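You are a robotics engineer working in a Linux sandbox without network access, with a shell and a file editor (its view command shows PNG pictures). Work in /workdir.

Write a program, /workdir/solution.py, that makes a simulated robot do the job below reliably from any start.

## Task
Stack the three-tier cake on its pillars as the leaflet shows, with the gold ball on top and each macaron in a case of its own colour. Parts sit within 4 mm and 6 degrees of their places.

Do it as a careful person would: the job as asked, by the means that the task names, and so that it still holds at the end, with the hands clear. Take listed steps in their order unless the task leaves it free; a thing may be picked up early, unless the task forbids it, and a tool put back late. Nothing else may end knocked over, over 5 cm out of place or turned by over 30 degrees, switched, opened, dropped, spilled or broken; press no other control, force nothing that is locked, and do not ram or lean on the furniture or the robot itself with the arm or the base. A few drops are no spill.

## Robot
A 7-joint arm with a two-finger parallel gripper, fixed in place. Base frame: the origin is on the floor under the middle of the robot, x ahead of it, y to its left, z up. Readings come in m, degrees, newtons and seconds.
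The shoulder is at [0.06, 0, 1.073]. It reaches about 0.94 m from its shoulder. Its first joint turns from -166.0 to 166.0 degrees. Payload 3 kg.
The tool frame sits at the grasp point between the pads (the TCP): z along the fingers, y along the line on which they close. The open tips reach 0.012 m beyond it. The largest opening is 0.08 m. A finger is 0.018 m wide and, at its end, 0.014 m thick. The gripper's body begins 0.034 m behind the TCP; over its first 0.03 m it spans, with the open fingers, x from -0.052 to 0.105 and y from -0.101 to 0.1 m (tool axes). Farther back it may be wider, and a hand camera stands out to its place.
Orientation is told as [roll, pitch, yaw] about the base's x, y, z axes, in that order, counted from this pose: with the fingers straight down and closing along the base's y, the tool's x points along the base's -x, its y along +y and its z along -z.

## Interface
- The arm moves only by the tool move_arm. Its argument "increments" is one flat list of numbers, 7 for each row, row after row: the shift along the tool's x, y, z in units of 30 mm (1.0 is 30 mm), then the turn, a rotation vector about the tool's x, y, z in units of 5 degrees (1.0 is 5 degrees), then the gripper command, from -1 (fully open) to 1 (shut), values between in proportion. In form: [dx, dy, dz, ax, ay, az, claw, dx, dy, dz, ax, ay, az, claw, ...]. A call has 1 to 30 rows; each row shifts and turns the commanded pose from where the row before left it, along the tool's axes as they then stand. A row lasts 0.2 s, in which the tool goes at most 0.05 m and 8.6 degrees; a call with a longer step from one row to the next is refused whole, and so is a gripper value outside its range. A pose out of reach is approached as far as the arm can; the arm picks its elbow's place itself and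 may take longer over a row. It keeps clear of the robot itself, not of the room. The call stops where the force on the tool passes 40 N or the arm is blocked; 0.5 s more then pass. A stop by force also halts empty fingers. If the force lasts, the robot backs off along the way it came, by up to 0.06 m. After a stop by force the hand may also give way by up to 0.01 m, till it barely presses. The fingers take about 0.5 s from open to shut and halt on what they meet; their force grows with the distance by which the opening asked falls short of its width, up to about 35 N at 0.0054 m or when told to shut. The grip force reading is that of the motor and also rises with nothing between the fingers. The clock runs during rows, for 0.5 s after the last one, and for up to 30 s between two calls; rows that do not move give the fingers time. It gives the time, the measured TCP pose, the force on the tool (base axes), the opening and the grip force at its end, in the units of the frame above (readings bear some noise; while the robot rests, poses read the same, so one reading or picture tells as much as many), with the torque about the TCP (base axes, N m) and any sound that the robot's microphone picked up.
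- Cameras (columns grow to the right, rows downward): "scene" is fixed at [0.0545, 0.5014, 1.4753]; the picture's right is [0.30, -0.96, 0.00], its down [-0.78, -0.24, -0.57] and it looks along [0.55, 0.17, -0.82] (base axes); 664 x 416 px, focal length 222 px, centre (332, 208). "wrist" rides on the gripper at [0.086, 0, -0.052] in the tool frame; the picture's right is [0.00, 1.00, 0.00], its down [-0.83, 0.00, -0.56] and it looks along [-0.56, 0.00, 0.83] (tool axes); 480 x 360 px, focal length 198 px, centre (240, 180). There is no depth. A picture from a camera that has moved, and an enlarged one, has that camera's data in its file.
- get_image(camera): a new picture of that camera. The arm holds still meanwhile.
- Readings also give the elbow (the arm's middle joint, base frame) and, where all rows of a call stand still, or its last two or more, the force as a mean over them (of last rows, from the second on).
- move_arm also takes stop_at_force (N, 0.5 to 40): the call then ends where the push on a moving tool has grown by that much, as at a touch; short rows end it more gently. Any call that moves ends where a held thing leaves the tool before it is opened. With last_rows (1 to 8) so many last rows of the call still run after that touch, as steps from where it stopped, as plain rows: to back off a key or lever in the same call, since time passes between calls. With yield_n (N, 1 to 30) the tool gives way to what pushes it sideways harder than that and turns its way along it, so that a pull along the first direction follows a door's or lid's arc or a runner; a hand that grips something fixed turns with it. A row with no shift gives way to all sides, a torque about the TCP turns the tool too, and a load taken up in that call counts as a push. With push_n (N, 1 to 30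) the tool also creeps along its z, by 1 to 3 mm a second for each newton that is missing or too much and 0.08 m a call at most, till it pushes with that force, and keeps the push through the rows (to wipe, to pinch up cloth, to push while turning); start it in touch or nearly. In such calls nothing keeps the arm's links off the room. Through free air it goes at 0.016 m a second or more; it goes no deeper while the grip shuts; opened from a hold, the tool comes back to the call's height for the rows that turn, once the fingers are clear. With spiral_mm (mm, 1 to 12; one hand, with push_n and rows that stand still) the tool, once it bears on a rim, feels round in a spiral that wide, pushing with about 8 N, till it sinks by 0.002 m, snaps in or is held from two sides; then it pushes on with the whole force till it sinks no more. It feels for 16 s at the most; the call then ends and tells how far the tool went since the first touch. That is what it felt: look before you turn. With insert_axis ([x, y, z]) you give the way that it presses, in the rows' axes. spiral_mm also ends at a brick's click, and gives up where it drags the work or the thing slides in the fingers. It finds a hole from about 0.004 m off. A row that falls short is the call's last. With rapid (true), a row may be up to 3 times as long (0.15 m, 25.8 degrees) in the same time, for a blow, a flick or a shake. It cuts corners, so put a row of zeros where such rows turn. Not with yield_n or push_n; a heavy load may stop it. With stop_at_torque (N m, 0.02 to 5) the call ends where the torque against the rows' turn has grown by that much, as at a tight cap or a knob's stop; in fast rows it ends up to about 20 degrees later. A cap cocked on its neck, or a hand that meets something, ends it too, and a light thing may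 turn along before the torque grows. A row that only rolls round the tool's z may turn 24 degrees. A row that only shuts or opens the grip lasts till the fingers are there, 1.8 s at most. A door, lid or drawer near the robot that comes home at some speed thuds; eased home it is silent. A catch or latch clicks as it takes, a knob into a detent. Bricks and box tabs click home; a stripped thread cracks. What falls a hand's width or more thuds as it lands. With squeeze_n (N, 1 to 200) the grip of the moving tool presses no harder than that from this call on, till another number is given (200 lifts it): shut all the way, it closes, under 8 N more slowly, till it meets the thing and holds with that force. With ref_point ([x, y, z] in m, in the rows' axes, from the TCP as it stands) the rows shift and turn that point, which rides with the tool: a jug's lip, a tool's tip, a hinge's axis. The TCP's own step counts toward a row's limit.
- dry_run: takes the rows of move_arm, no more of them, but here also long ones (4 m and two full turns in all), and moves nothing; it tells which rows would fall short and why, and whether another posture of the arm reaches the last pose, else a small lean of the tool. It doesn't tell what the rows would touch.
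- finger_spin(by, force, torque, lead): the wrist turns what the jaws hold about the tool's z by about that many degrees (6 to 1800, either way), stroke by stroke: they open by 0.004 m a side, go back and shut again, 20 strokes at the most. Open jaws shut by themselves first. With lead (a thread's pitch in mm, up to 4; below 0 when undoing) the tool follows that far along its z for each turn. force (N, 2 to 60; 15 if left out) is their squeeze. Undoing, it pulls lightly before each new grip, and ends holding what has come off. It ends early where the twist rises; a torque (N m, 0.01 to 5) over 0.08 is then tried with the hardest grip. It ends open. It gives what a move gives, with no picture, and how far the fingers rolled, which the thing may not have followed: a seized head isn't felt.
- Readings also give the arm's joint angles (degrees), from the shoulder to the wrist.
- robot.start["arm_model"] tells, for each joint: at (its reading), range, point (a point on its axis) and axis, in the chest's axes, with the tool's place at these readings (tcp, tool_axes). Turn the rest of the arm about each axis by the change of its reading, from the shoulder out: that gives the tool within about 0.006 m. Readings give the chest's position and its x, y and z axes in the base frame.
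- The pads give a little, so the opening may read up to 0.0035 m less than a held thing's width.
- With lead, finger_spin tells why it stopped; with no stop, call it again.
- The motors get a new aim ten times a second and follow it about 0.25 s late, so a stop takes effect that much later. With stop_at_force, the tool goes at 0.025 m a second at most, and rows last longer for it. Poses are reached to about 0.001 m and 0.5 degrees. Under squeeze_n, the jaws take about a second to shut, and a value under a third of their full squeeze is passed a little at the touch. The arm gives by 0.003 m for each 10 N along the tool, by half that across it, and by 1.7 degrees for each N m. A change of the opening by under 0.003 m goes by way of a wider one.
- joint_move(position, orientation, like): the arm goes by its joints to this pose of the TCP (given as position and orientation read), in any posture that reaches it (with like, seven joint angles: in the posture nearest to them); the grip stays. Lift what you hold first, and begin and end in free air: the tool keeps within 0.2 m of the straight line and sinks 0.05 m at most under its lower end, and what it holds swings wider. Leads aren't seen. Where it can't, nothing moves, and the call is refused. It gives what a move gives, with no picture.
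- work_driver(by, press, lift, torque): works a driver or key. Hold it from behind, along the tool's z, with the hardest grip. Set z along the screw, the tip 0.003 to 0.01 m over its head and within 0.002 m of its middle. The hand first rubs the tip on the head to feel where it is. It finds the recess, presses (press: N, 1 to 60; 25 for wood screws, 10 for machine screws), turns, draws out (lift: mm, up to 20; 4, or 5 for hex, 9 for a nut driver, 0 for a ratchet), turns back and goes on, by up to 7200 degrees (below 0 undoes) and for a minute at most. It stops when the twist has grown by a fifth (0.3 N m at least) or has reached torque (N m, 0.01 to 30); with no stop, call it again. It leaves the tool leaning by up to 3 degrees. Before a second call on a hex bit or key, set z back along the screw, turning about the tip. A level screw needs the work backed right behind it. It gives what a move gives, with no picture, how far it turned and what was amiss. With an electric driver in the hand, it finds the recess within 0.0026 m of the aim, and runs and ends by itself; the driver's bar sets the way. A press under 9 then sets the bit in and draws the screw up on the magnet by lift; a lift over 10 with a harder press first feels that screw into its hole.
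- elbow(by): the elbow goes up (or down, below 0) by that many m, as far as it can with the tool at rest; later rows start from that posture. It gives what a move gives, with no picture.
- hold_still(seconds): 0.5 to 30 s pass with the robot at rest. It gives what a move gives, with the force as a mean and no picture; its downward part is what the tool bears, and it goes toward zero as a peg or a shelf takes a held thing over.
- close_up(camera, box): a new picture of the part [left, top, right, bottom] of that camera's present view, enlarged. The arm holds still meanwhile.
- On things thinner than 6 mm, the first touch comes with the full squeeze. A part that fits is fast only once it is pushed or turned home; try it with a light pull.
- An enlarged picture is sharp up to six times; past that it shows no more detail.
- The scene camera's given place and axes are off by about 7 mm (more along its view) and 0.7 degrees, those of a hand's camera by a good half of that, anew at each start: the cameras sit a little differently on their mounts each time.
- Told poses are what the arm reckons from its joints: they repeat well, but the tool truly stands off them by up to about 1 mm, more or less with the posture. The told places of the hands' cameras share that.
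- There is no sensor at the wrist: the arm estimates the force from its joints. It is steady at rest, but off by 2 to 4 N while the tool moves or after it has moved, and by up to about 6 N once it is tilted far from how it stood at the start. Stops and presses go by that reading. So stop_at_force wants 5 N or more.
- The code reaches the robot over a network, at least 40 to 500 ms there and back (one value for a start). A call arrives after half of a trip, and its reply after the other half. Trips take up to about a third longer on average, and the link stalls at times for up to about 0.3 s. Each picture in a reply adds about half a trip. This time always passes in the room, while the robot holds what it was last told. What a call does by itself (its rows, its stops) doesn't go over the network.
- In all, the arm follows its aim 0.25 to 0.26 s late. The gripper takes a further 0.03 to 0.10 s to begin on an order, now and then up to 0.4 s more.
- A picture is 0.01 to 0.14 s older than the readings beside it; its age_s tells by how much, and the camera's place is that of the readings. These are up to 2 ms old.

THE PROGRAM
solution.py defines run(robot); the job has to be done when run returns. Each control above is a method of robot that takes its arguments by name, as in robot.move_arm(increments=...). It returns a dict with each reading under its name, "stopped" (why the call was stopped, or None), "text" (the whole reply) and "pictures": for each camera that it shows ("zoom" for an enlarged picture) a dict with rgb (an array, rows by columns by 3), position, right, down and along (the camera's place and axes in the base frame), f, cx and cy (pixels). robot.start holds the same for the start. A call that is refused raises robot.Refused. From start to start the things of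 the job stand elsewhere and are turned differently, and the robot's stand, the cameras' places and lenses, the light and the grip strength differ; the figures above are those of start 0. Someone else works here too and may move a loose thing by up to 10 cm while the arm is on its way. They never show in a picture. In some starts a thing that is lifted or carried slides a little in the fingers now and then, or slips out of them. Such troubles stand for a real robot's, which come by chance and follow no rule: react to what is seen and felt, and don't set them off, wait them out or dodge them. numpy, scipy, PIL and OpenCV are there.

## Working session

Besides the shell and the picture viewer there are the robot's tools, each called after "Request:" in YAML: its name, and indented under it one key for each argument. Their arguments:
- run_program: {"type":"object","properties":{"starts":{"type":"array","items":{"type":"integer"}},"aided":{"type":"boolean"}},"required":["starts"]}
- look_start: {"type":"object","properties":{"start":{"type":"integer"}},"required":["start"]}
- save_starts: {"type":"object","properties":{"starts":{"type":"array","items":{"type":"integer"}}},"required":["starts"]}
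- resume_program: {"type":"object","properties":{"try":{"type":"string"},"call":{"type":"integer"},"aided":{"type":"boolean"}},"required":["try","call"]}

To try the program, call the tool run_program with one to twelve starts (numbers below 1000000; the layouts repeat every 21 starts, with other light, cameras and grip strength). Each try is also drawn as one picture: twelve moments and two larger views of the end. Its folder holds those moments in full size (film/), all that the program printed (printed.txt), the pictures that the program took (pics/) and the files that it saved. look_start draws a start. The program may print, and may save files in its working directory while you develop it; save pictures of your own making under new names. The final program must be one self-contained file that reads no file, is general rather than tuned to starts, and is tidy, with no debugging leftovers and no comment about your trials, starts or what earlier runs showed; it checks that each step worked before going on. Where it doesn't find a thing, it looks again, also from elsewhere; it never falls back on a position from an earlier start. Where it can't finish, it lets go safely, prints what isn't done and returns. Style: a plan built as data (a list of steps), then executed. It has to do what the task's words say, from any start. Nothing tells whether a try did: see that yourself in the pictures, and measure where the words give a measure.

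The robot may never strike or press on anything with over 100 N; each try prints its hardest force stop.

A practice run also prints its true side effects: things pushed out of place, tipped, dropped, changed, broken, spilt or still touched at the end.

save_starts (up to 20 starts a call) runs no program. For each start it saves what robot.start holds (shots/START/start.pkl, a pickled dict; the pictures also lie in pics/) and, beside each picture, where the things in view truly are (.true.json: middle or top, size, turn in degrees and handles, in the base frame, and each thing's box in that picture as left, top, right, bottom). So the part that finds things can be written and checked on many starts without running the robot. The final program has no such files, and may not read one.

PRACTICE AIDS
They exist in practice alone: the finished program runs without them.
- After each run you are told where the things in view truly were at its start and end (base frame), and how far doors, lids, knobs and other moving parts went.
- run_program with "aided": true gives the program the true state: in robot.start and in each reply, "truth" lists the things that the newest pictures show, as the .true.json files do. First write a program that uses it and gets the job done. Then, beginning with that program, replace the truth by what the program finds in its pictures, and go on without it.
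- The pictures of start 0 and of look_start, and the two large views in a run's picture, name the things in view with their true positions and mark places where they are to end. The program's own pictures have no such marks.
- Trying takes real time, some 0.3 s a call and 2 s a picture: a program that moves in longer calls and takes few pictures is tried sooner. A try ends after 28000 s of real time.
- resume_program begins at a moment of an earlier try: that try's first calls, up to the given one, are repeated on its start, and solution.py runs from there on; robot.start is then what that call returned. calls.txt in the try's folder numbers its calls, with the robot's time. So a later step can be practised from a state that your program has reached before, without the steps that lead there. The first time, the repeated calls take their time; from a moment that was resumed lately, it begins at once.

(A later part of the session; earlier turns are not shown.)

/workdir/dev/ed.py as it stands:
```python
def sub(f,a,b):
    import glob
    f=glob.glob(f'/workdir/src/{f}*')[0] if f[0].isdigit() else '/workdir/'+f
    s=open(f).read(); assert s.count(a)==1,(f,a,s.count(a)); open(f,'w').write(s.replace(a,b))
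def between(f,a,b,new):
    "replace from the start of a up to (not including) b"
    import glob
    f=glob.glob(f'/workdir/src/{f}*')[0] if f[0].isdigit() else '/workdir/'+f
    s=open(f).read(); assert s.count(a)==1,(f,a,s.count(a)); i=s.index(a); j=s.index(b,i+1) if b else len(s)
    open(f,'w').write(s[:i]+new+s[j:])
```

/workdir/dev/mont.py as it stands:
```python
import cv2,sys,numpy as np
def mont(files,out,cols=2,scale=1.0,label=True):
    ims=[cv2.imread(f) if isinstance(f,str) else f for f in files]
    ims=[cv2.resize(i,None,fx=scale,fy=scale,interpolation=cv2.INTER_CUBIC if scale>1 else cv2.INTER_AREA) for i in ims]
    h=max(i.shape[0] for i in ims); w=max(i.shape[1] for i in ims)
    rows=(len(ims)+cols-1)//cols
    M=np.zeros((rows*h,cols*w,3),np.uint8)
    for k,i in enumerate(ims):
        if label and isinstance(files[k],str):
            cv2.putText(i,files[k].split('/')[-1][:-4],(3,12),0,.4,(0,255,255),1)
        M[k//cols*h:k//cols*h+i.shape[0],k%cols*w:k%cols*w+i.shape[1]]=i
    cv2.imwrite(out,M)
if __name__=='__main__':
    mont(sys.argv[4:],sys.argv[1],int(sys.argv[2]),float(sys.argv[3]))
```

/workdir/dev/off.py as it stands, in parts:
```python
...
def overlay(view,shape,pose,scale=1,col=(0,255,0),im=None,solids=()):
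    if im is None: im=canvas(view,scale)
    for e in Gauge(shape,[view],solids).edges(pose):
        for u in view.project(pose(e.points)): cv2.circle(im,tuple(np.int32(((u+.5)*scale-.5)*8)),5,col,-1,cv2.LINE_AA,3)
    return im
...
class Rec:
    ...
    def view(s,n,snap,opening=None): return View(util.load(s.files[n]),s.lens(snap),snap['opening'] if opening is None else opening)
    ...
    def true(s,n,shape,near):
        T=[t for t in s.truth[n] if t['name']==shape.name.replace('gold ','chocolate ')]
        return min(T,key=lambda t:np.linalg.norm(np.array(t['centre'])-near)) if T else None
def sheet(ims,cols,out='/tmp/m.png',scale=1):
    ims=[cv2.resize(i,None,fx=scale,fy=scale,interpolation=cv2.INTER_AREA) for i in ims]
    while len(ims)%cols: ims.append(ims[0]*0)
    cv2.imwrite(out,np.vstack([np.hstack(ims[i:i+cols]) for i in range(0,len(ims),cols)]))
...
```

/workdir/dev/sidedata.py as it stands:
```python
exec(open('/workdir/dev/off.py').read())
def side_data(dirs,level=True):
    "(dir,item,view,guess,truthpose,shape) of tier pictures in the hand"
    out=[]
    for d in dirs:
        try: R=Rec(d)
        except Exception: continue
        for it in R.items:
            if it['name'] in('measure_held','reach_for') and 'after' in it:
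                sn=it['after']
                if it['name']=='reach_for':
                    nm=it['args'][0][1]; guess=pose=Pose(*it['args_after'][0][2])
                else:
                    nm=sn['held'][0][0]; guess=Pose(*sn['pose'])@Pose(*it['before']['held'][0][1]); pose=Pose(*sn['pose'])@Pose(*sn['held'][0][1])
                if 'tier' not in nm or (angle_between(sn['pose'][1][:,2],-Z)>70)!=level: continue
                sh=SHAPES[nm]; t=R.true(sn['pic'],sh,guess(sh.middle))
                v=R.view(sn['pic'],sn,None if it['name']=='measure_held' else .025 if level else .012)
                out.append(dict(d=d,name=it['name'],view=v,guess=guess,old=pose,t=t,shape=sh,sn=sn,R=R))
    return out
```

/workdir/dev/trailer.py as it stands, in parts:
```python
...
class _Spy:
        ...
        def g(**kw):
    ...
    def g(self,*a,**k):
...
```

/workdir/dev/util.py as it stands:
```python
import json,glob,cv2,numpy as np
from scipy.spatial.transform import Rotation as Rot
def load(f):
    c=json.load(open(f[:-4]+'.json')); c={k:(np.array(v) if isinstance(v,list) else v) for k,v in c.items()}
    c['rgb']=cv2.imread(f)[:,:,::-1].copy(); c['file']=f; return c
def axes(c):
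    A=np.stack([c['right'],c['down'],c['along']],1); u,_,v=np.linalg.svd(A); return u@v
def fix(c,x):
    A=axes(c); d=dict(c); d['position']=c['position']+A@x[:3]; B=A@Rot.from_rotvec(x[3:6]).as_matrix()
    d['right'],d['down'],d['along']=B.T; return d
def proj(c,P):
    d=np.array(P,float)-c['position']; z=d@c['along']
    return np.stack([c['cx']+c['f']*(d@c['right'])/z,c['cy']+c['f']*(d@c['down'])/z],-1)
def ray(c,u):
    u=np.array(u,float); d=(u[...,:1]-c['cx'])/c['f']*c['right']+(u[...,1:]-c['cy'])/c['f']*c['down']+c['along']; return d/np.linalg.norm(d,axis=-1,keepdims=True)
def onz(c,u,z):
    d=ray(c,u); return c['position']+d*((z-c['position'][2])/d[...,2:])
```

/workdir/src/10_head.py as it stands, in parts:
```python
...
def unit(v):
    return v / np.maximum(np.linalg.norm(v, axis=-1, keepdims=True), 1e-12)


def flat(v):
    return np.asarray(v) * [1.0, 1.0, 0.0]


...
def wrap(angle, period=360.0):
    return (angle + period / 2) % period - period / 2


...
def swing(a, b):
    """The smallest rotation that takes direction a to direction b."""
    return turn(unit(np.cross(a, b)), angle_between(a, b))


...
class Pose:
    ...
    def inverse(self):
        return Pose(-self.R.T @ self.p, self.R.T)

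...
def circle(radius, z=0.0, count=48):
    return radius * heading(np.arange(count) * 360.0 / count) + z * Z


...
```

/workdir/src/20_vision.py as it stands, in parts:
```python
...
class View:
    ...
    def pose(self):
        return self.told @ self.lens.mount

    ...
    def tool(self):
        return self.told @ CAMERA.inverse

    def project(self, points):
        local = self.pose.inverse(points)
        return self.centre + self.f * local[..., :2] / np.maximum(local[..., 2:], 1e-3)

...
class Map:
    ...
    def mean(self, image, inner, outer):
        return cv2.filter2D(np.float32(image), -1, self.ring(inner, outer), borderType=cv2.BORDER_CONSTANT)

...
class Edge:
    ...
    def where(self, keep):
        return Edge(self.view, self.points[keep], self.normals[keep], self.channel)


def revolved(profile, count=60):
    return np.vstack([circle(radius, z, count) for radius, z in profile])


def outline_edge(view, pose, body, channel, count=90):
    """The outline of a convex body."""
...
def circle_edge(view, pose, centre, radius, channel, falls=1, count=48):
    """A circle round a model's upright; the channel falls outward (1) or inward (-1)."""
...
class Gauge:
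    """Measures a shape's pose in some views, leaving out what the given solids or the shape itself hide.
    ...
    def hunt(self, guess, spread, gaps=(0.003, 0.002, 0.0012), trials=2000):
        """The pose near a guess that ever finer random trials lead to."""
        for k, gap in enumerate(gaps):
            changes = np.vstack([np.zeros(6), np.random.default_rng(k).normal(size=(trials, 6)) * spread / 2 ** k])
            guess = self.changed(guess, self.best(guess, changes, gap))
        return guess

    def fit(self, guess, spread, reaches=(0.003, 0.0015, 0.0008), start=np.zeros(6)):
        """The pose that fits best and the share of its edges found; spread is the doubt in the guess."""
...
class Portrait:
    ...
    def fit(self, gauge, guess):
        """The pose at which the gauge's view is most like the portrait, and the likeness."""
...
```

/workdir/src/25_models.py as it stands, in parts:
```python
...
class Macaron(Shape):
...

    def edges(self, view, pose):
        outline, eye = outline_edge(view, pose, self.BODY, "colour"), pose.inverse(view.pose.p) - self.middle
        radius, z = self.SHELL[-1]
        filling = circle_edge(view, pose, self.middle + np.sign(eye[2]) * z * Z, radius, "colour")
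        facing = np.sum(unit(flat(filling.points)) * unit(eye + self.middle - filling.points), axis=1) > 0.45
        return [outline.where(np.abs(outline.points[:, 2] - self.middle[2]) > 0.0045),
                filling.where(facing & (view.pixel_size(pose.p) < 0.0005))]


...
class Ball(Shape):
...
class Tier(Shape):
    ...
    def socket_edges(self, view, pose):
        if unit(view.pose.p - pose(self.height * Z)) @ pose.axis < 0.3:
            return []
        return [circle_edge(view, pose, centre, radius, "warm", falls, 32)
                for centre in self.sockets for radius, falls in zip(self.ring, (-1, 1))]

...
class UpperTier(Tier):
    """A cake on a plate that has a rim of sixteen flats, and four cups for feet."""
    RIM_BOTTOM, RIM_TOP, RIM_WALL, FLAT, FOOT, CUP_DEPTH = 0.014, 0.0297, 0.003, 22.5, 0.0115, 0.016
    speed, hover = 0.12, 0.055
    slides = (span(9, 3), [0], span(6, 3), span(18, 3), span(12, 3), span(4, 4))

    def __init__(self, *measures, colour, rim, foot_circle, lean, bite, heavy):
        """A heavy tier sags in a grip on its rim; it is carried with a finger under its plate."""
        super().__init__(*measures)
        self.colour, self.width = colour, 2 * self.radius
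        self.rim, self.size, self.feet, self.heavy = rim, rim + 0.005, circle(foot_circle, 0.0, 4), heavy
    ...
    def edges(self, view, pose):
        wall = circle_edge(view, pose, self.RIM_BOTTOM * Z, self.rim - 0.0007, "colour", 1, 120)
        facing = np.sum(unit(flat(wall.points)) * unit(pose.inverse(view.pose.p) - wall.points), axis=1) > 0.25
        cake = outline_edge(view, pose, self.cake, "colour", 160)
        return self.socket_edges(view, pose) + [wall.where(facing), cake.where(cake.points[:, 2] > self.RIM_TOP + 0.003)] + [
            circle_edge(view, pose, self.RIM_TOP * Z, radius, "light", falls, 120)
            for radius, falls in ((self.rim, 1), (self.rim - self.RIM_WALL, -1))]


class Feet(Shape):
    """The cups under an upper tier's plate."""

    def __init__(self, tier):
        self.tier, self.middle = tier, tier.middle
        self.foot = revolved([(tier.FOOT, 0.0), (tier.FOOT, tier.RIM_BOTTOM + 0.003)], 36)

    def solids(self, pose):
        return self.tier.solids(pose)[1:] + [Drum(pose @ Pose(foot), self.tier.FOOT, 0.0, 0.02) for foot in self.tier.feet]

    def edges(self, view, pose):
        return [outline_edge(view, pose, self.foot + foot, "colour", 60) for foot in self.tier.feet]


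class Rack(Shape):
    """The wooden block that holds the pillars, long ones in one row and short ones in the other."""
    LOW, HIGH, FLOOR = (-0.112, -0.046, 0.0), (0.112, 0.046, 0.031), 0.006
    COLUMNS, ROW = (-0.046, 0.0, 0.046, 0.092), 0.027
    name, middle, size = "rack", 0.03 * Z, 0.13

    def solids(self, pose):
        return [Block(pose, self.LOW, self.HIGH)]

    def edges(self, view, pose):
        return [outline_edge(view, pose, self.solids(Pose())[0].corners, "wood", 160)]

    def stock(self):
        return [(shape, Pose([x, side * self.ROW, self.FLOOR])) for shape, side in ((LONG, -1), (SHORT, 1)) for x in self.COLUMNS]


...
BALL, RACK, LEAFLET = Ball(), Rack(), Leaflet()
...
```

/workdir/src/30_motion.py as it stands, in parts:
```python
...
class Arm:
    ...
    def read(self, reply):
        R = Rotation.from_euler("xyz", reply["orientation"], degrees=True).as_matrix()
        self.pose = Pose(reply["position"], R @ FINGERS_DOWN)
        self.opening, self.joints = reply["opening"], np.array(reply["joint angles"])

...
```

View /tmp/m.png

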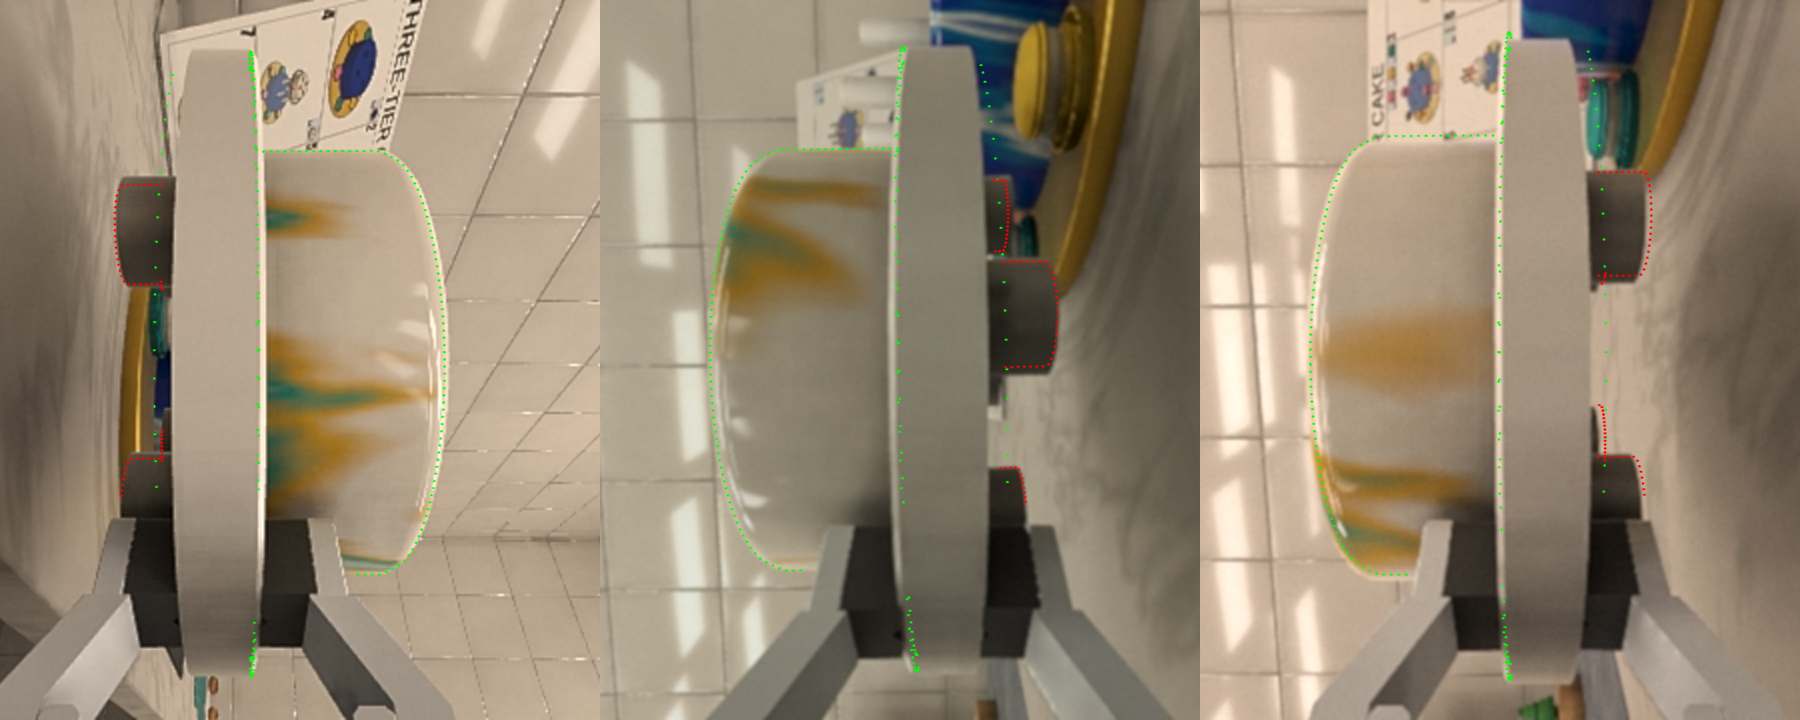

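```bash
cd /workdir; cp -r src /tmp/src_021; cat > /tmp/e.py <<'E'
exec(open('/workdir/dev/ed.py').read())
sub('25','RIM_BOTTOM, RIM_TOP, RIM_WALL, FLAT, FOOT, CUP_DEPTH = 0.014, 0.0297,','RIM_BOTTOM, RIM_TOP, RIM_WALL, FLAT, FOOT, CUP_DEPTH = 0.016, 0.0299,')
sub('25','self.RIM_BOTTOM * Z, self.rim - 0.0007, "colour"','self.RIM_BOTTOM * Z, self.rim - 0.0002, "colour"')
sub('25','(tier.FOOT, tier.RIM_BOTTOM + 0.003)]','(tier.FOOT, tier.RIM_BOTTOM + 0.001)]')
sub('25','''class Rack(Shape):''','''class Profile(Feet):
    """An upper tier as it is seen from the side."""

    def edges(self, view, pose):
        tier = self.tier
        plate = revolved([(tier.rim, tier.RIM_BOTTOM), (tier.rim, tier.RIM_TOP)], 90)
        return super().edges(view, pose) + [outline_edge(view, pose, plate, "colour", 160), tier.cake_edge(view, pose)]


class Rack(Shape):''')
between('25','''    def edges(self, view, pose):
        wall =''','''class Feet''','''    def cake_edge(self, view, pose):
        outline = outline_edge(view, pose, self.cake, "colour", 160)
        return outline.where(outline.points[:, 2] > self.RIM_TOP + 0.003)

    def edges(self, view, pose):
        wall = circle_edge(view, pose, self.RIM_BOTTOM * Z, self.rim, "colour", 1, 120)
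        facing = np.sum(unit(flat(wall.points)) * unit(pose.inverse(view.pose.p) - wall.points), axis=1) > 0.25
        return self.socket_edges(view, pose) + [wall.where(facing), self.cake_edge(view, pose)] + [
            circle_edge(view, pose, self.RIM_TOP * Z, radius, "light", falls, 120)
            for radius, falls in ((self.rim, 1), (self.rim - self.RIM_WALL, -1))]


''')
E
python3 /tmp/e.py; cat > /tmp/a.py <<'E'
exec(open('/workdir/dev/sidedata.py').read())
import multiprocessing as mp
np.set_printoptions(precision=1,suppress=True)
level=int(sys.argv[1])
D=[x for x in side_data(sorted(glob.glob('runs/01[78]_*')+glob.glob('runs/021_*')),level) if x['name']=='measure_held' and x['t']]
def err(x,p): t=x['t']; return np.r_[(p(x['shape'].middle)-t['centre'])*1e3,p.lean-t['tilt'],wrap(p.yaw-t['yaw']-45,90)]
def one(k):
    x=D[k]; v=x['view']; g=x['guess']; t0=time.time()
    gauge=Gauge(Profile(x['shape']) if level else x['shape'],[v],frame=v.tool.R,pivot=g.inverse(v.tool.p))
    play=(2,1,2,2,3,1.5) if level else (1,1,2,4,3,1)
    spread=(4,1,4,2,5,1.5) if level else (2,1,2,7,4,1.5)
    c=[gauge.fit(s,play) for s in (g,gauge.hunt(g,spread))]
    p,s=max(c,key=lambda f:f[1])
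    return err(x,x['old']),err(x,p),[round(f[1],2) for f in c],time.time()-t0,p
with mp.Pool(2) as P: r=P.map(one,range(len(D)))
for x,a in zip(D,r): print(x['d'][5:],x['sn']['pic'],x['shape'].name[:3],a[0],a[1],a[2])
print(np.sqrt(np.median(np.square([a[0] for a in r]),axis=0)),np.sqrt(np.median(np.square([a[1] for a in r]),axis=0)),np.mean([a[3] for a in r]))
o=np.argsort([-np.linalg.norm(a[1]) for a in r])[:6]
sheet([overlay(D[k]['view'],Profile(D[k]['shape']) if level else D[k]['shape'],r[k][4]) for k in o],3)
E
OMP_NUM_THREADS=1 python3 /tmp/a.py 1
```

```text
017_start0 115 mid [1.1 0.5 0.7 0.6 0. ] [-0.1  1.5  0.2  0.6 -1.1] [0.89, 0.84]
017_start0 116 mid [-0.1 -0.5 -0.8  1.6  0.2] [-0.1  1.1  0.3  0.4  0.4] [0.88, 0.87]
017_start1 142 mid [-0.4  1.6  0.6  0.5 -0.1] [-1.1  1.1 -0.   0.2 -2.1] [0.72, 0.72]
017_start1 143 mid [ 0.3  2.1  2.  -0.  -0.7] [-0.8  1.3  0.4 -0.4 -0. ] [0.82, 0.81]
017_start4 115 mid [ 2.3 -1.9  1.6  1.  -3. ] [0.1 0.3 0.4 0.5 0.3] [0.8, 0.8]
017_start4 116 mid [ 5.6  0.6  1.7 -0.7 -5. ] [ 0.9  0.7  0.4 -0.2  0.2] [0.81, 0.87]
017_start4 118 mid [ 5.  -1.3  0.8 -0.3 -5.3] [0.2 0.2 0.1 0.2 0.1] [0.78, 0.84]
017_start4 120 mid [ 4.2  1.7  1.2 -0.4 -4.3] [ 0.4  0.9  0.1  0.3 -0.4] [0.81, 0.84]
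017_start7 115 mid [-0.1 -1.4  2.   0.4 -1.3] [-0.9 -1.6  0.8  0.5  0.6] [0.82, 0.82]
017_start7 116 mid [-0.5 -0.2  3.  -0.8 -1.5] [-0.8 -1.1  1.3 -0.1  0.8] [0.84, 0.86]
017_start9 115 mid [ 0.1  1.7  1.2  0.5 -0.7] [-1.1  0.1  0.4  0.4 -0.8] [0.87, 0.86]
021_start0 120 mid [ 1.   0.9  0.1  0.8 -0.4] [-0.1  1.3  0.1  0.6 -2.3] [0.86, 0.85]
021_start0 121 mid [-0.1  0.3 -1.2  1.4  0.1] [-0.3  1.4  0.4  0.5 -0.1] [0.88, 0.88]
021_start1 117 mid [-0.4  1.6 -0.5  0.3  0.2] [-0.6  0.8  0.1  0.4  0.9] [0.76, 0.74]
021_start1 118 mid [-0.  -0.1 -1.3  0.8 -0.1] [ 0.5 -0.  -0.1  0.3 -2. ] [0.82, 0.75]
021_start23 147 mid [ 2.   0.7  0.9  1.2 -0.2] [ 1.1  0.3 -0.1 -0.4 -0. ] [0.77, 0.7]
021_start23 148 mid [ 2.1  0.4 -0.2 -0.3 -0. ] [ 2.1  0.7 -0.1 -0.4 -1.4] [0.85, 0.85]
021_start27 129 mid [ 2.4  0.   2.4  2.8 -1.5] [-1.   0.5 -0.2  0.3 -2. ] [0.8, 0.77]
021_start27 130 mid [ 0.1  3.8  2.7 -2.4 -1.4] [-0.9  0.4  0.3  0.  -1. ] [0.9, 0.92]
021_start4 115 mid [ 3.3 -1.6  2.1  1.9 -2.7] [ 0.3  0.3  0.1  0.6 -1.1] [0.75, 0.76]
021_start4 116 mid [ 4.7  2.4  2.9 -1.7 -3.8] [ 1.4  0.6  0.8  0.2 -0.9] [0.84, 0.85]
021_start4 118 mid [ 5.2 -0.4  0.8 -0.5 -5.8] [ 0.7  1.1 -0.2  0.5 -0.6] [0.84, 0.87]
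021_start4 120 mid [ 4.2  3.2  0.8 -1.4 -4.2] [ 0.6  0.8  0.1 -0.5 -0.2] [0.79, 0.84]
021_start4 122 mid [-8.2 38.   4.7  1.3 12.3] [ 0.5  0.3  0.7 -0.2 -0.3] [0.8, 0.86]
021_start4 197 mid [ 0.6  1.1 -0.3 -0.6  0.1] [ 0.6  0.7 -0.2 -0.5  1. ] [0.76, 0.74]
021_start4 198 mid [0.8 1.1 0.6 1.1 0.4] [0.5 0.5 0.6 0.5 1. ] [0.88, 0.88]
021_start5 118 mid [ 1.9  1.1 -0.1 -0.3 -0.8] [ 0.4 -0.5  0.3 -0.2  0. ] [0.85, 0.8]
021_start5 119 mid [-0.4  1.   1.6  1.1 -0.7] [ 1.1 -1.1  0.6  0.4  0.2] [0.83, 0.84]
021_start8 135 mid [ 1.1 -1.4 -0.6 -0.6 -1.5] [ 2.4  2.1  0.5 -0.3 -0.6] [0.78, 0.81]
021_start8 136 mid [ 2.4 -1.6 -0.7 -0.1 -0.1] [ 1.8 -1.6  1.2 -0.6 -0.9] [0.87, 0.86]
[1.1 1.2 1.1 0.8 0.8] [0.7 0.7 0.3 0.4 0.7] 0.6292699178059896
```

```bash
cd /workdir; for f in 0.012 0.0125; do sed -i "s/0.003, 22.5, [0-9.]*, 0.016/0.003, 22.5, $f, 0.016/" src/25_models.py; OMP_NUM_THREADS=1 python3 /tmp/a.py 1 | python3 -c "
import sys,re,numpy as np
L=sys.stdin.read().split('\n'); print(L[-2]); s=[max(eval(l[l.rindex('['):])) for l in L[:-2]]; y=[float(re.findall(r'\[([^\]]*)\]',l)[1].split()[-1]) for l in L[:-2]]; print(np.mean(s),np.std(y),np.abs(y).max())"; done; sed -i "s/0.003, 22.5, [0-9.]*, 0.016/0.003, 22.5, 0.012, 0.016/" src/25_models.py; OMP_NUM_THREADS=1 python3 /tmp/a.py 0
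```

```text
[1.1 1.2 1.1 0.8 0.8] [0.9 0.6 0.4 0.3 0.4] 0.5852225065231323
0.8906666666666669 0.5128244230620154 1.4
[1.1 1.2 1.1 0.8 0.8] [0.7 0.7 0.5 0.3 0.2] 0.558547846476237
0.9013333333333332 0.3455912807542073 0.9
017_start0 103 top [ 1.2  0.3 -2.1  0.4  1.7] [ 0.5  0.4 -0.4  0.1 -2.1] [0.46, 0.94]
017_start0 104 top [-0.7 -0.5 -0.8 -1.2  1.2] [0.2 1.6 1.  0.1 1.3] [0.86, 0.87]
017_start0 109 mid [ 0.1  1.  -0.5  0.4  0.6] [ 0.2  1.2 -0.4  0.7 -0.5] [0.75, 0.94]
017_start0 110 mid [ 0.1  0.8 -0.4  0.4  0.5] [ 0.4  1.1 -0.3  0.8  0.5] [0.95, 0.94]
017_start0 164 top [ 0.   0.9 -1.1 -0.1  0.7] [-0.1  0.8 -0.4 -0.2  0. ] [0.41, 0.91]
017_start0 165 top [-1.9  0.2  2.6  4.2  2. ] [-0.1 -0.  -0.   0.3 -0. ] [0.88, 0.86]
017_start0 167 top [-2.3  0.3  1.2 -3.6  2.3] [-0.3 -0.  -0.5 -0.   2.7] [0.62, 0.9]
017_start1 130 top [ 1.3  0.6 -1.6  0.8 -0.9] [-0.7  0.1  0.3 -0.1 -0.4] [0.61, 0.87]
017_start1 131 top [ 0.8  0.8 -0.7 -0.8 -0.7] [ 0.1  0.7  0.7  0.9 -1.5] [0.89, 0.9]
017_start1 136 mid [-0.3  0.6 -0.4  0.7  0.1] [ 0.2  0.6  0.3  0.7 -0.3] [0.89, 0.9]
017_start1 137 mid [-0.6  0.7 -1.6  1.3  0.5] [-0.3  0.5  0.2  0.7  0.4] [0.93, 0.91]
017_start1 193 top [ 3.7 -0.5 -1.8  0.9  1.4] [ 3.3 -0.4 -2.2  1.1 -0.7] [0.32, 0.82]
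017_start1 201 top [ 3.2 -0.3 -1.6  1.5  0.7] [-0.2  0.2  0.5  0.6  0.7] [0.43, 0.85]
017_start1 202 top [-1.1 -1.5 -2.8 -1.1  1. ] [-1.3 -1.8 -3.6 -1.3  0.1] [0.88, 0.89]
017_start4 103 top [ 1.8  0.1 -0.8  0.3 -1.1] [ 0.9  0.4 -0.   0.3  0.4] [0.44, 0.97]
017_start4 104 top [-0.1  0.1 -1.7 -0.7 -1.2] [ 0.3  0.8 -0.4  0.6 -4.3] [0.89, 0.89]
017_start4 109 mid [ 0.8  0.1 -0.3  0.5 -0.4] [ 0.7 -0.1  0.2  0.7 -0.4] [0.92, 0.85]
017_start4 110 mid [ 1.7  0.6 -0.2  0.6 -0.6] [ 1.5  0.2  0.6  0.7 -0.9] [0.96, 0.96]
017_start4 162 top [-1.2 -2.2 -3.1  1.5  0.3] [ 0.4  0.  -0.2  0.3  0.4] [0.39, 0.89]
017_start4 163 top [ 1.2  0.7 -0.7 -0.7  0. ] [ 1.2  0.9  0.1 -0.4  1. ] [0.4, 0.88]
017_start7 103 top [ 0.  -2.2 -2.   2.  -0.4] [-1.3 -1.   0.1  0.8  0.7] [0.4, 0.91]
017_start7 104 top [-0.4  0.3  0.3 -0.8  0.3] [-0.2  0.7  1.1 -0.1  1.5] [0.87, 0.93]
017_start7 109 mid [-0.4 -1.7 -1.5  1.7 -0.1] [ 0.  -1.4 -0.4  0.7 -0.1] [0.86, 0.86]
017_start7 110 mid [ 0.  -1.4 -1.2  1.4  0.1] [ 0.2 -0.9 -1.9  1.   0.4] [0.81, 0.69]
017_start7 160 top [-0.4 -0.3  0.   0.6 -0.6] [-0.1  0.2  1.   0.4  0.6] [0.45, 0.95]
017_start7 161 top [-1.3 -0.3  0.7  0.  -1. ] [-1.2 -0.5  1.   0.9 -0.8] [0.89, 0.86]
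017_start9 103 top [ 3.5  1.  -2.1  0.3  1.9] [ 0.4  1.   0.1 -0.2 -1.2] [0.43, 0.92]
017_start9 104 top [ 0.7 -0.4 -1.4 -0.6  0.4] [ 0.8  0.6  0.7 -0.1  0.4] [0.4, 0.92]
017_start9 109 mid [-0.5  1.2 -1.   1.8  0.2] [-0.6  1.6  0.5  0.7 -0.5] [0.44, 0.92]
017_start9 110 mid [-0.5  1.3 -0.9  1.6  0.7] [-0.2  2.  -2.2  1.2  0.9] [0.81, 0.79]
021_start0 104 top [ 1.2  0.3 -2.5  0.8  2.4] [ 0.2  0.4 -0.6  0.2  0.4] [0.39, 0.91]
021_start0 105 top [-0.1 -0.3 -1.5 -1.5  1.2] [0.1 0.2 0.1 0.6 0.5] [0.89, 0.91]
021_start0 114 mid [-0.5  0.4 -0.5  0.5  0.7] [-0.2  1.1 -0.2  0.7  0.9] [0.94, 0.93]
021_start0 115 mid [ 0.4  0.8 -0.8 -0.2 -0.3] [ 0.3  1.2  0.4 -0.   0.4] [0.86, 0.94]
021_start0 176 top [ 0.1  0.7 -0.6  0.8  0.9] [ 0.1  0.6 -0.3  0.3 -0.5] [0.4, 0.87]
021_start0 177 top [ 0.5  0.4 -1.1  0.1  0.9] [ 0.5  0.2 -0.3  0.4 -0.1] [0.86, 0.87]
021_start1 105 top [1.3 1.  2.  4.2 0.4] [-0.1  0.2 -0.4  0.2 -2.1] [0.42, 0.87]
021_start1 106 top [ 0.5  1.3 -0.6 -0.  -1.2] [ 3.3  0.9 -3.9  0.3  1. ] [0.62, 0.84]
021_start1 111 mid [-0.7  1.2 -1.5  1.7  0.7] [-0.3  0.8  0.4  0.7  0.6] [0.54, 0.9]
021_start1 112 mid [-1.2  0.8 -0.8  1.3  0.4] [-0.7  0.5  0.8  1.   0.6] [0.68, 0.89]
021_start1 172 top [-0.3  0.7 -0.6  0.1 -0.6] [-1.   0.8 -0.2  0.1 -2.2] [0.39, 0.85]
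021_start1 173 top [ 0.1  0.3 -0.3 -0.7 -0.7] [-0.1  0.8  0.3  1.   0.8] [0.88, 0.88]
021_start23 135 top [ 1.8  0.5 -0.9  0.2 -0.3] [ 1.3  0.4 -0.4  0.3  0.8] [0.37, 0.91]
021_start23 136 top [ 0.2 -0.6 -0.1  0.1 -0.3] [-0.2 -0.5  0.3  0.8  0.7] [0.9, 0.91]
021_start23 141 mid [ 1.3  1.2 -1.4 -0.5 -0.2] [ 1.6  1.5 -1.1 -0.1 -0. ] [0.92, 0.91]
021_start23 142 mid [ 1.5  0.5 -1.2  0.   0.3] [ 1.4  0.8 -0.9 -0.6  0.6] [0.79, 0.78]
021_start23 198 top [ 0.3 -1.1 -1.5  0.5  0.3] [-1.2 -2.5 -1.6  1.2 -3.5] [0.51, 0.86]
021_start23 199 top [ 1.2 -0.1 -1.5 -0.6 -0.3] [ 1.  -0.  -0.6  0.8 -0.5] [0.87, 0.89]
021_start27 117 top [-1.7 -3.7 -3.1  1.4  1. ] [-1.5 -2.8 -3.1  1.7 -3.8] [0.43, 0.81]
021_start27 118 top [ 3.6 -0.9 -4.6  0.8  0.8] [ 3.8 -1.3 -5.   0.8 -0.3] [0.81, 0.82]
021_start27 123 mid [-1.   1.2 -0.7  0.9 -0.2] [-0.7  1.   0.   0.8 -0.2] [0.89, 0.85]
021_start27 124 mid [-1.   1.3 -0.4  0.9  0. ] [-0.2  1.5 -1.6  0.2 -0.2] [0.83, 0.8]
021_start27 172 top [-1.1  0.8  0.2 -0.2 -1.1] [-1.1  0.7  0.6  0.2 -3.1] [0.52, 0.92]
021_start27 173 top [-1.2  0.9  0.1 -0.3 -0.6] [-1.   1.   0.4  0.6 -1.1] [0.93, 0.92]
021_start4 104 top [ 1.6  0.1 -0.5  0.3 -1.2] [0.6 0.5 0.7 0.2 0.1] [0.45, 0.93]
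021_start4 109 mid [ 1.6  0.5  0.4  0.2 -0.4] [1.2 0.2 0.8 0.7 0.5] [0.93, 0.94]
021_start4 110 mid [ 1.2  0.2  0.2  0.2 -0.7] [ 0.8 -0.3  0.6  0.7 -0.8] [0.93, 0.93]
021_start4 240 top [-1.7  2.6 -7.8 -2.6  1.2] [1.2 0.2 0.1 0.4 1.1] [0.46, 0.92]
021_start4 241 top [-2.8 -0.1 -7.5 -7.   0.2] [-0.9  1.6 -1.6  1.3 -2.9] [0.38, 0.83]
021_start5 106 top [ 2.6  0.5 -1.9  0.8  1.7] [ 0.5  0.9  0.2 -0.  -0.6] [0.44, 0.91]
021_start5 107 top [ 1.2 -0.9 -1.1 -1.8 -0.3] [ 0.5 -2.4 -1.9 -0.8  1.3] [0.83, 0.82]
021_start5 112 mid [-0.   0.9  1.2  0.1  0.4] [0.2 1.1 1.  0.8 0.4] [0.72, 0.87]
021_start5 113 mid [-0.   0.2  0.9  0.1  0.3] [-0.2  0.1  0.9  0.6 -1.8] [0.91, 0.92]
021_start5 161 top [ 0.4 -0.1 -1.   0.5  0.9] [ 0.9  0.1 -0.1  0.3  1.3] [0.55, 0.92]
021_start5 162 top [ 0.5  0.1 -0.8 -0.6  1. ] [ 0.9  0.5  0.4  0.6 -0.8] [0.9, 0.91]
021_start8 123 top [ 1.  -1.9 -2.   0.9 -0.2] [ 0.9 -0.7  0.4  0.5 -1.6] [0.55, 0.92]
021_start8 124 top [-0.5 -0.2 -1.9 -1.6  0.4] [-1.1 -0.7 -2.2 -0.4 -0.1] [0.84, 0.85]
021_start8 129 mid [ 0.4 -0.2  0.3 -0.6  0.7] [ 0.3 -0.4  0.5 -0.  -0.2] [0.89, 0.91]
021_start8 130 mid [ 0.8  0.2 -0.  -0.5  0.6] [ 0.6 -0.1  0.3  0.   1.1] [0.77, 0.91]
021_start8 178 top [ 0.4  0.5 -4.  -3.  -0.8] [ 0.4  0.1 -0.2  0.8 -4.5] [0.44, 0.89]
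021_start8 179 top [ 0.4  0.5 -1.  -0.2 -0.1] [ 1.1 -0.8  0.5  0.6 -2. ] [0.61, 0.82]
[0.8 0.6 1.  0.7 0.6] [0.5 0.7 0.4 0.6 0.7] 0.3497557438595194
```

```bash
cd /workdir; f(){ awk '/== gold/{f=1} f' runs/021_start$1/log.txt | grep -v "stopped: stopped in row .*changed by as much" | grep -v "remeasure\|track" | cut -c1-185 | awk -v n=$2 'NR<=n'; }; f 8 22; echo; f 1 40 | grep -v choose_gr
```

```text
[731 p182] == gold ball into the top tier 0
[735 p184] choose_grips 0  (0.1)
[735 p184] choose_grips 6 [732.5 385.3 758.7] r 0.78 q [ 29.   9.  49. -49.] lean 8 (0.9)
[743 p185] grasp [731.6 384.4 760.2] r 0.77 q [ 28.   9.  55. -49.] lean 7 real q [19.3, 68.6, 15.8, 57.4, -9.2, 55.4, -41.8] open 30.6 (0.2)
[746 p186] measure_held [0.99, 0.94] open 30.6 g19.2 in hand [-1.9 -0.5  5.1] axis [-39.8  49.4] err [ 1.7  1.6 -1. ] tilt 76.1/76 (0.1)
[750 p187] measure_held [0.86, 0.85] open 30.6 g18.5 in hand [-1.2  0.5  4.9] axis [-38.   51.1] err [ 1.  -1.2  0.1] tilt 75.8/76 (0.1)
[753 p187] lower True off [ 0.2 -0.2 -1.3] hand [664.4 -10.4 759.9] r 0.60 q [ -1. -29.  22.  79.] lean 12 (0.0)
[758 p187] let_go [0.646, -0.01, 0.751] t76 (0.0)
[758 p187] put_down gold ball [563.5 120.6  14.7] (0.2)
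[762 p189] choose_grips 1 [668.7 -12.3 757.4] r 0.61 q [-2.  2. 99.  1.] lean 43 (0.1)
[770 p190] grasp [669.2 -11.4 759.2] r 0.61 q [-1.  1. 96.  2.] lean 41 real q [-2.3, 64.8, 1.6, 61.5, -0.6, 95.0, 2.5] open 30.6 (0.2)
[773 p191] measure_held [0.99, 0.99] open 30.6 g18.4 in hand [-1.4  0.2  6.3] axis [-37.4  -0.2] err [ 1.4  0.1 -1.4] tilt 78.7/76 (0.1)
[778 p192] measure_held [0.97, 0.96] open 30.6 g18.5 in hand [0.4 0.8 5.1] axis [-39.3  -0.3] err [0.9 0.2 0.6] tilt 1.8/3 (0.1)
[782 p193] lower False off [-0.4  0.1 39.8] hand [ 327.   441.7 1062. ] r 0.52 q [  55.    8.  108. -169.] lean 40 (0.0)
[784 p194] measure_held [0.93, 0.95] open 30.6 g18.7 in hand [0.6 0.7 4.5] axis [-41.5  -0.1] err [2.9 2.1 0.8] tilt 2.1/8 (0.1)
[788 p195] lower False off [ 0.4  0.7 39. ] hand [ 329.6  443.3 1060.8] r 0.52 q [  55.    8.  111. -169.] lean 42 (0.0)
[790 p196] measure_held [0.9, 0.98] open 30.6 g18.4 in hand [0.2 0.5 4.9] axis [-29.1  -0.1] err [ 1.3 -0.3  0.7] tilt 12.6/15 (0.1)
[794 p197] lower False off [ 0.1 -0.1 40.2] hand [ 326.2  439.  1062.7] r 0.51 q [  56.    6.   95. -169.] lean 29 (0.0)
[796 p198] measure_held [0.87, 0.86] open 30.6 g18.0 in hand [0.4 0.7 4.7] axis [-30.6   0.2] err [2.3 0.5 0.8] tilt 1.2/6 (0.1)
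[800 p199] lower False off [-0.   0.7 39.2] hand [ 326.   442.9 1061.8] r 0.52 q [  56.    6.   98. -169.] lean 31 (0.0)
[802 p200] measure_held [0.88, 0.88] open 30.4 g18.0 in hand [0.2 0.6 4.6] axis [-32.8   0.1] err [2.9 2.5 0.4] tilt 1.9/11 (0.1)
[806 p201] lower False off [ 0.9 -0.3 37.4] hand [ 329.9  439.6 1059.5] r 0.52 q [  56.    6.  100. -170.] lean 33 (0.0)

[714 p176] == gold ball into the top tier 0
[726 p179] grasp [612.2  80.3 759.2] r 0.56 q [   8.  -16.   22. -131.] lean 6 real q [18.3, 34.3, -8.8, 124.0, -2.7, 20.8, -140.0] open 30.2 (0.2)
[729 p180] measure_held [0.91, 0.9] open 30.2 g21.4 in hand [ 0.6 -0.7  2.6] axis [-49.6  38. ] err [-0.7  1.   0.4] tilt 79.3/78 (0.1)
[733 p181] measure_held [0.94, 0.93] open 30.2 g20.6 in hand [0.  1.2 3.3] axis [-49.2  38.3] err [ 0.5  1.8 -0.3] tilt 75.6/75 (0.1)
[736 p181] lower True off [-0.5  0.1 -1.1] hand [680.8  24.1 759.2] r 0.62 q [  2.   5.  28. -52.] lean 3 (0.0)
[741 p181] let_go [0.679, 0.003, 0.751] t76 (0.0)
[741 p181] put_down gold ball [552.  107.6  15. ] (0.2)
[753 p184] grasp [676.7  24.3 760.2] r 0.62 q [   2.   -1.   19. -127.] lean 7 real q [2.4, 39.3, -0.2, 115.2, -1.3, 18.3, -127.0] open 30.2 (0.2)
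[756 p185] measure_held [0.86, 0.86] open 30.2 g20.9 in hand [ 0.4 -0.6  4.2] axis [-49.7 -37.3] err [-0.5  1.   1. ] tilt 77.6/76 (0.1)
[759 p186] measure_held [0.74, 0.72] open 30.2 g20.8 in hand [-0.2 -0.3  4.1] axis [-49.8 -37.3] err [-0.2  0.7  1.2] tilt 76.2/74 (0.1)
[762 p186] lower True off [-0.1  0.6 -0.7] hand [680.3  25.1 760.1] r 0.62 q [   2.    2.   30. -128.] lean 1 (0.0)
[767 p186] let_go [0.68, 0.005, 0.751] t76 (0.0)
[767 p186] put_down gold ball [552.  108.4  15.1] (0.2)
[780 p189] grasp [679.7  28.9 759. ] r 0.62 q [ 12. -51.  57. -38.] lean 42 real q [32.2, 49.8, -23.1, 100.6, -32.0, 47.9, -48.1] open 30.7 (0.2)
[783 p190] measure_held [0.74, 0.73] open 30.7 g21.5 in hand [-0.4  0.5  5.2] axis [-35.  -0.] err [-0.7  1.4 -1.1] tilt 77.1/75 (0.1)
[787 p191] measure_held [0.92, 0.61] open 30.7 g21.0 in hand [ 1.2 -0.8  5.3] axis [-37.9  -0. ] err [0.8 1.9 0.7] tilt 2.7/2 (0.2)
[791 p192] lower False off [-0.1 -0.  40.1] hand [ 363.1  475.9 1063.2] r 0.56 q [  55.    6.  112. -171.] lean 38 (0.0)
[793 p193] measure_held [0.9, 0.89] open 30.7 g20.9 in hand [ 1.3 -1.1  5.1] axis [-38.7   0.1] err [1.2 2.2 0.7] tilt 1.0/7 (0.1)
[797 p194] lower False off [-0.   0.3 39.5] hand [ 364.1  477.4 1062.6] r 0.57 q [  55.    6.  113. -170.] lean 38 (0.0)
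[799 p195] measure_held [0.89, 0.9] open 30.7 g21.1 in hand [ 1.4 -1.   5.2] axis [-40.1   0.4] err [1.7 3.5 0.8] tilt 1.7/9 (0.1)
[803 p196] lower False off [-0.3 -0.3 39.1] hand [ 361.3  474.2 1062.1] r 0.56 q [  55.    6.  114. -170.] lean 40 (0.0)
[805 p197] measure_held [0.93, 0.62] open 30.7 g20.6 in hand [ 1.4 -1.2  5.1] axis [-40.    0.6] err [2.8 3.5 0.1] tilt 0.3/13 (0.1)
[809 p198] lower False off [-0.4  0.8 38.3] hand [ 361.3  477.5 1061.3] r 0.56 q [  55.    6.  115. -170.] lean 40 (0.0)
[811 p199] measure_held [0.9, 0.89] open 30.7 g20.9 in hand [ 1.1 -1.   5. ] axis [-39.1   0.9] err [ 2.6  4.3 -0.2] tilt 0.5/16 (0.1)
[815 p200] lower False off [ 0.6  0.1 37.6] hand [ 364.2  474.3 1060.5] r 0.56 q [  55.    5.  113. -170.] lean 39 (0.0)
[817 p201] measure_held [0.88, 0.6] open 30.4 g20.9 in hand [ 1.5 -0.9  5.1] axis [-38.1   1.4] err [ 3.7  5.4 -0.9] tilt 0.9/19 (0.1)
[821 p202] lower False off [ 0.3 -0.1 36.4] hand [ 364.6  477.1 1059.4] r 0.57 q [  55.    5.  112. -169.] lean 38 (0.0)
[823 p203] measure_held [0.82, 0.88] open 30.7 g21.2 in hand [ 1.2 -1.3  5.1] axis [-25.6   2.3] err [ 2.   3.9 -1.2] tilt 12.7/27 (0.1)
[827 p204] lower False off [ 0.4  0.6 37.6] hand [ 360.   473.5 1060.9] r 0.56 q [  57.    2.   95. -169.] lean 26 (0.0)
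[828 p204] TROUBLE Trouble it doesn't go into its seat
[829 p204] == gold ball into the top tier 1
[832 p205] measure_held [0.74, 0.79] open 30.4 g20.7 in hand [ 1.5 -1.3  5.1] axis [-13.9   2.7] err [ 0.9  2.7 -0.7] tilt 11.8/19 (0.2)
[836 p206] lower False off [-0.1  0.6 38.9] hand [ 361.2  475.  1062.6] r 0.56 q [  58.    0.   81. -169.] lean 14 (0.0)
[838 p207] measure_held [0.86, 0.92] open 30.4 g20.6 in hand [ 1.7 -1.1  4.5] axis [-4.3  2.7] err [-0.2  1.2  0.1] tilt 10.0/11 (0.1)
[844 p208] lower True off [-0.1  0.5  0.5] hand [ 361.4  475.4 1023.3] r 0.56 q [  58.   -2.   62. -167.] lean 5 (0.0)
```

```bash
cd /workdir; cat > dev/balldata.py <<'E'
exec(open('/workdir/dev/off.py').read())
def ball_data(dirs):
    out=[]
    for d in dirs:
        try: R=Rec(d)
        except Exception: continue
        for it in R.items:
            if it['name']=='measure_held' and 'after' in it and it['after']['held'][0][0]=='gold ball':
                sn=it['after']; guess=Pose(*sn['pose'])@Pose(*it['before']['held'][0][1]); pose=Pose(*sn['pose'])@Pose(*sn['held'][0][1])
                out.append(dict(d=d,view=R.view(sn['pic'],sn),guess=guess,old=pose,t=R.true(sn['pic'],BALL,guess(BALL.middle)),sn=sn,R=R))
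    return out
DIRS=sorted(glob.glob('runs/01[78]_*')+glob.glob('runs/02[1-9]_*'))
E
cat > /tmp/a.py <<'E'
exec(open('/workdir/dev/balldata.py').read())
D=ball_data(DIRS); print(len(D)); print(D[0]['t'])
ims=[overlay(x['view'],BALL,x['old'],2)[:, 280:680] for x in D if (x['d'][5:],x['sn']['pic']) in (('021_start8',191),('021_start8',192),('021_start1',191),('021_start1',207))]
sheet(ims,4)
E
python3 /tmp/a.py
```

```text
68
{'name': 'chocolate ball', 'centre': [0.632, 0.083, 0.796], 'size': [0.032, 0.032, 0.072], 'yaw': -79.0, 'tilt': 76, 'foot_top_z': [0.769, 0.823]}
```

View /tmp/m.png

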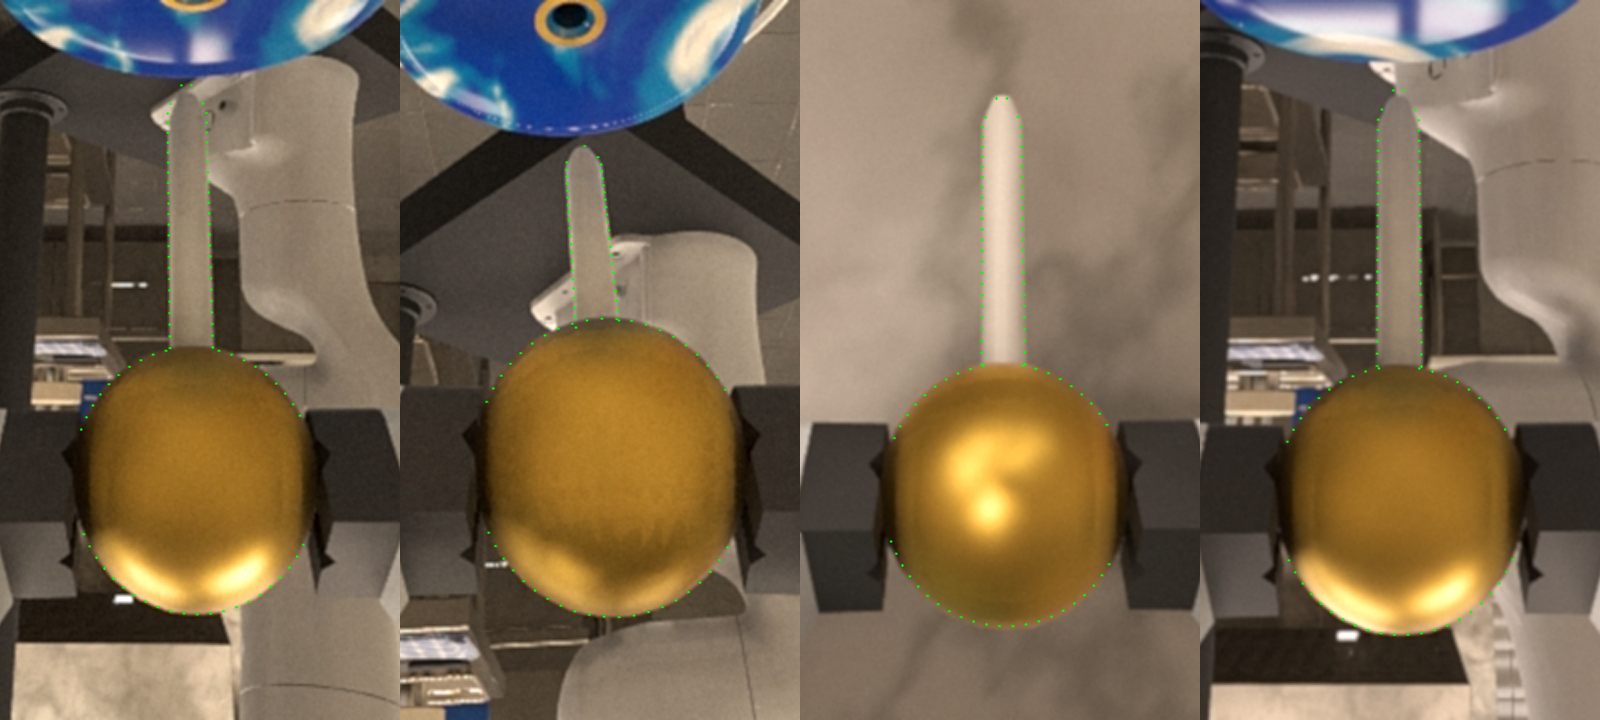

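```bash
cd /workdir; cat > /tmp/a.py <<'E'
exec(open('/workdir/dev/balldata.py').read())
np.set_printoptions(precision=1,suppress=True)
D=[x for x in ball_data(DIRS) if x['t']]
def mkedges(tipr,taper,ext,R=0.003):
    body=revolved([(tipr,-ext),(R,taper-ext),(R,0.044)])
    def edges(self,view,pose):
        eye = pose.inverse(view.pose.p) - self.middle
        share = self.RADIUS / np.linalg.norm(eye)
        rim = self.middle + self.RADIUS * circle(np.sqrt(1 - share ** 2), share, 60) @ swing(Z, eye).T
        stick=outline_edge(view, pose, body, "light", 480)
        return [outline_edge(view, pose, rim, "colour", 60), stick.where((stick.points[:,2]<0.002)|(np.arange(480)%12==0))]
    return edges
# pictures with the stick near the camera's plane, just lifted (true tilt gives the slant)
S=[x for x in D if abs(x['sn']['held'][0][1][1][1,2])<0.15 and x['t']['tilt']>55]
print(len(S))
for par in ((.001,.004,0),(.0012,.005,0),(.0015,.005,0),(.0012,.005,.0005),(.0012,.005,0,.0029),(.0012,.005,0,.0031)):
    Ball.edges=mkedges(*par); E=[]
    for x in S:
        v=x['view']; g=Gauge(BALL,[v],frame=v.tool.R)
        p,s=g.fit(x['guess'],(2,1,3,3,6,3)); p,s=g.fit(p,(2,1,3,3,6,3)); E.append((p.lean-x['t']['tilt'],s,x['old'].lean-x['t']['tilt'],np.degrees(np.arcsin((v.tool.R.T@p.axis)[0]))))
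    E=np.array(E); print(par,E[:,0],E[:,1].mean().round(3))
print(E[:,2],E[:,3])
E
python3 /tmp/a.py
```

```text
6
(0.001, 0.004, 0) [1.4 2.1 2.8 3.  2.8 3.8] 0.951
(0.0012, 0.005, 0) [1.2 1.9 2.5 2.7 2.6 3.5] 0.954
(0.0015, 0.005, 0) [0.7 1.3 2.  2.1 2.2 3. ] 0.959
(0.0012, 0.005, 0.0005) [0.3 0.8 1.4 1.6 1.5 2.4] 0.961
(0.0012, 0.005, 0, 0.0029) [1.2 1.8 2.4 2.7 2.6 3.5] 0.967
(0.0012, 0.005, 0, 0.0031) [1.2 1.9 2.6 2.7 2.6 3.5] 0.938
[ 2.6  1.   2.1 -0.6  2.4  2.7] [-35.5 -36.2 -35.6 -36.3 -37.  -38.2]
```

```bash
cd /workdir; cat > /tmp/a.py <<'E'
exec(open('/workdir/dev/balldata.py').read())
np.set_printoptions(precision=2,suppress=True)
D=[x for x in ball_data(DIRS) if x['t']]
S=[x for x in D if abs(x['sn']['held'][0][1][1][1,2])<0.15 and x['t']['tilt']>55]
ims=[]
for x in S:
    v=x['view']; p=x['old']; a=p.axis
    side=unit(np.cross(a,v.pose.p-p.p))
    g=p.p+np.arange(-4,12,.05)[:,None,None]*1e-3*a+np.arange(-5,5,.05)[None,:,None]*1e-3*side
    im=cv2.remap(v.rgb,np.float32(v.project(g)),None,cv2.INTER_CUBIC); im=np.uint8(np.clip((im-im.mean())*2+128,0,255))[:,:,::-1].copy()
    for k in range(0,320,20): im[k,:8]=(0,0,255)
    for k in range(0,200,20): im[:8,k]=(0,0,255)
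    im[80,::4]=(0,255,0); im[::4,40]=im[::4,160]=(0,255,0)
    ims.append(im)
sheet(ims,6)
E
python3 /tmp/a.py
```

```text
(no output)
```

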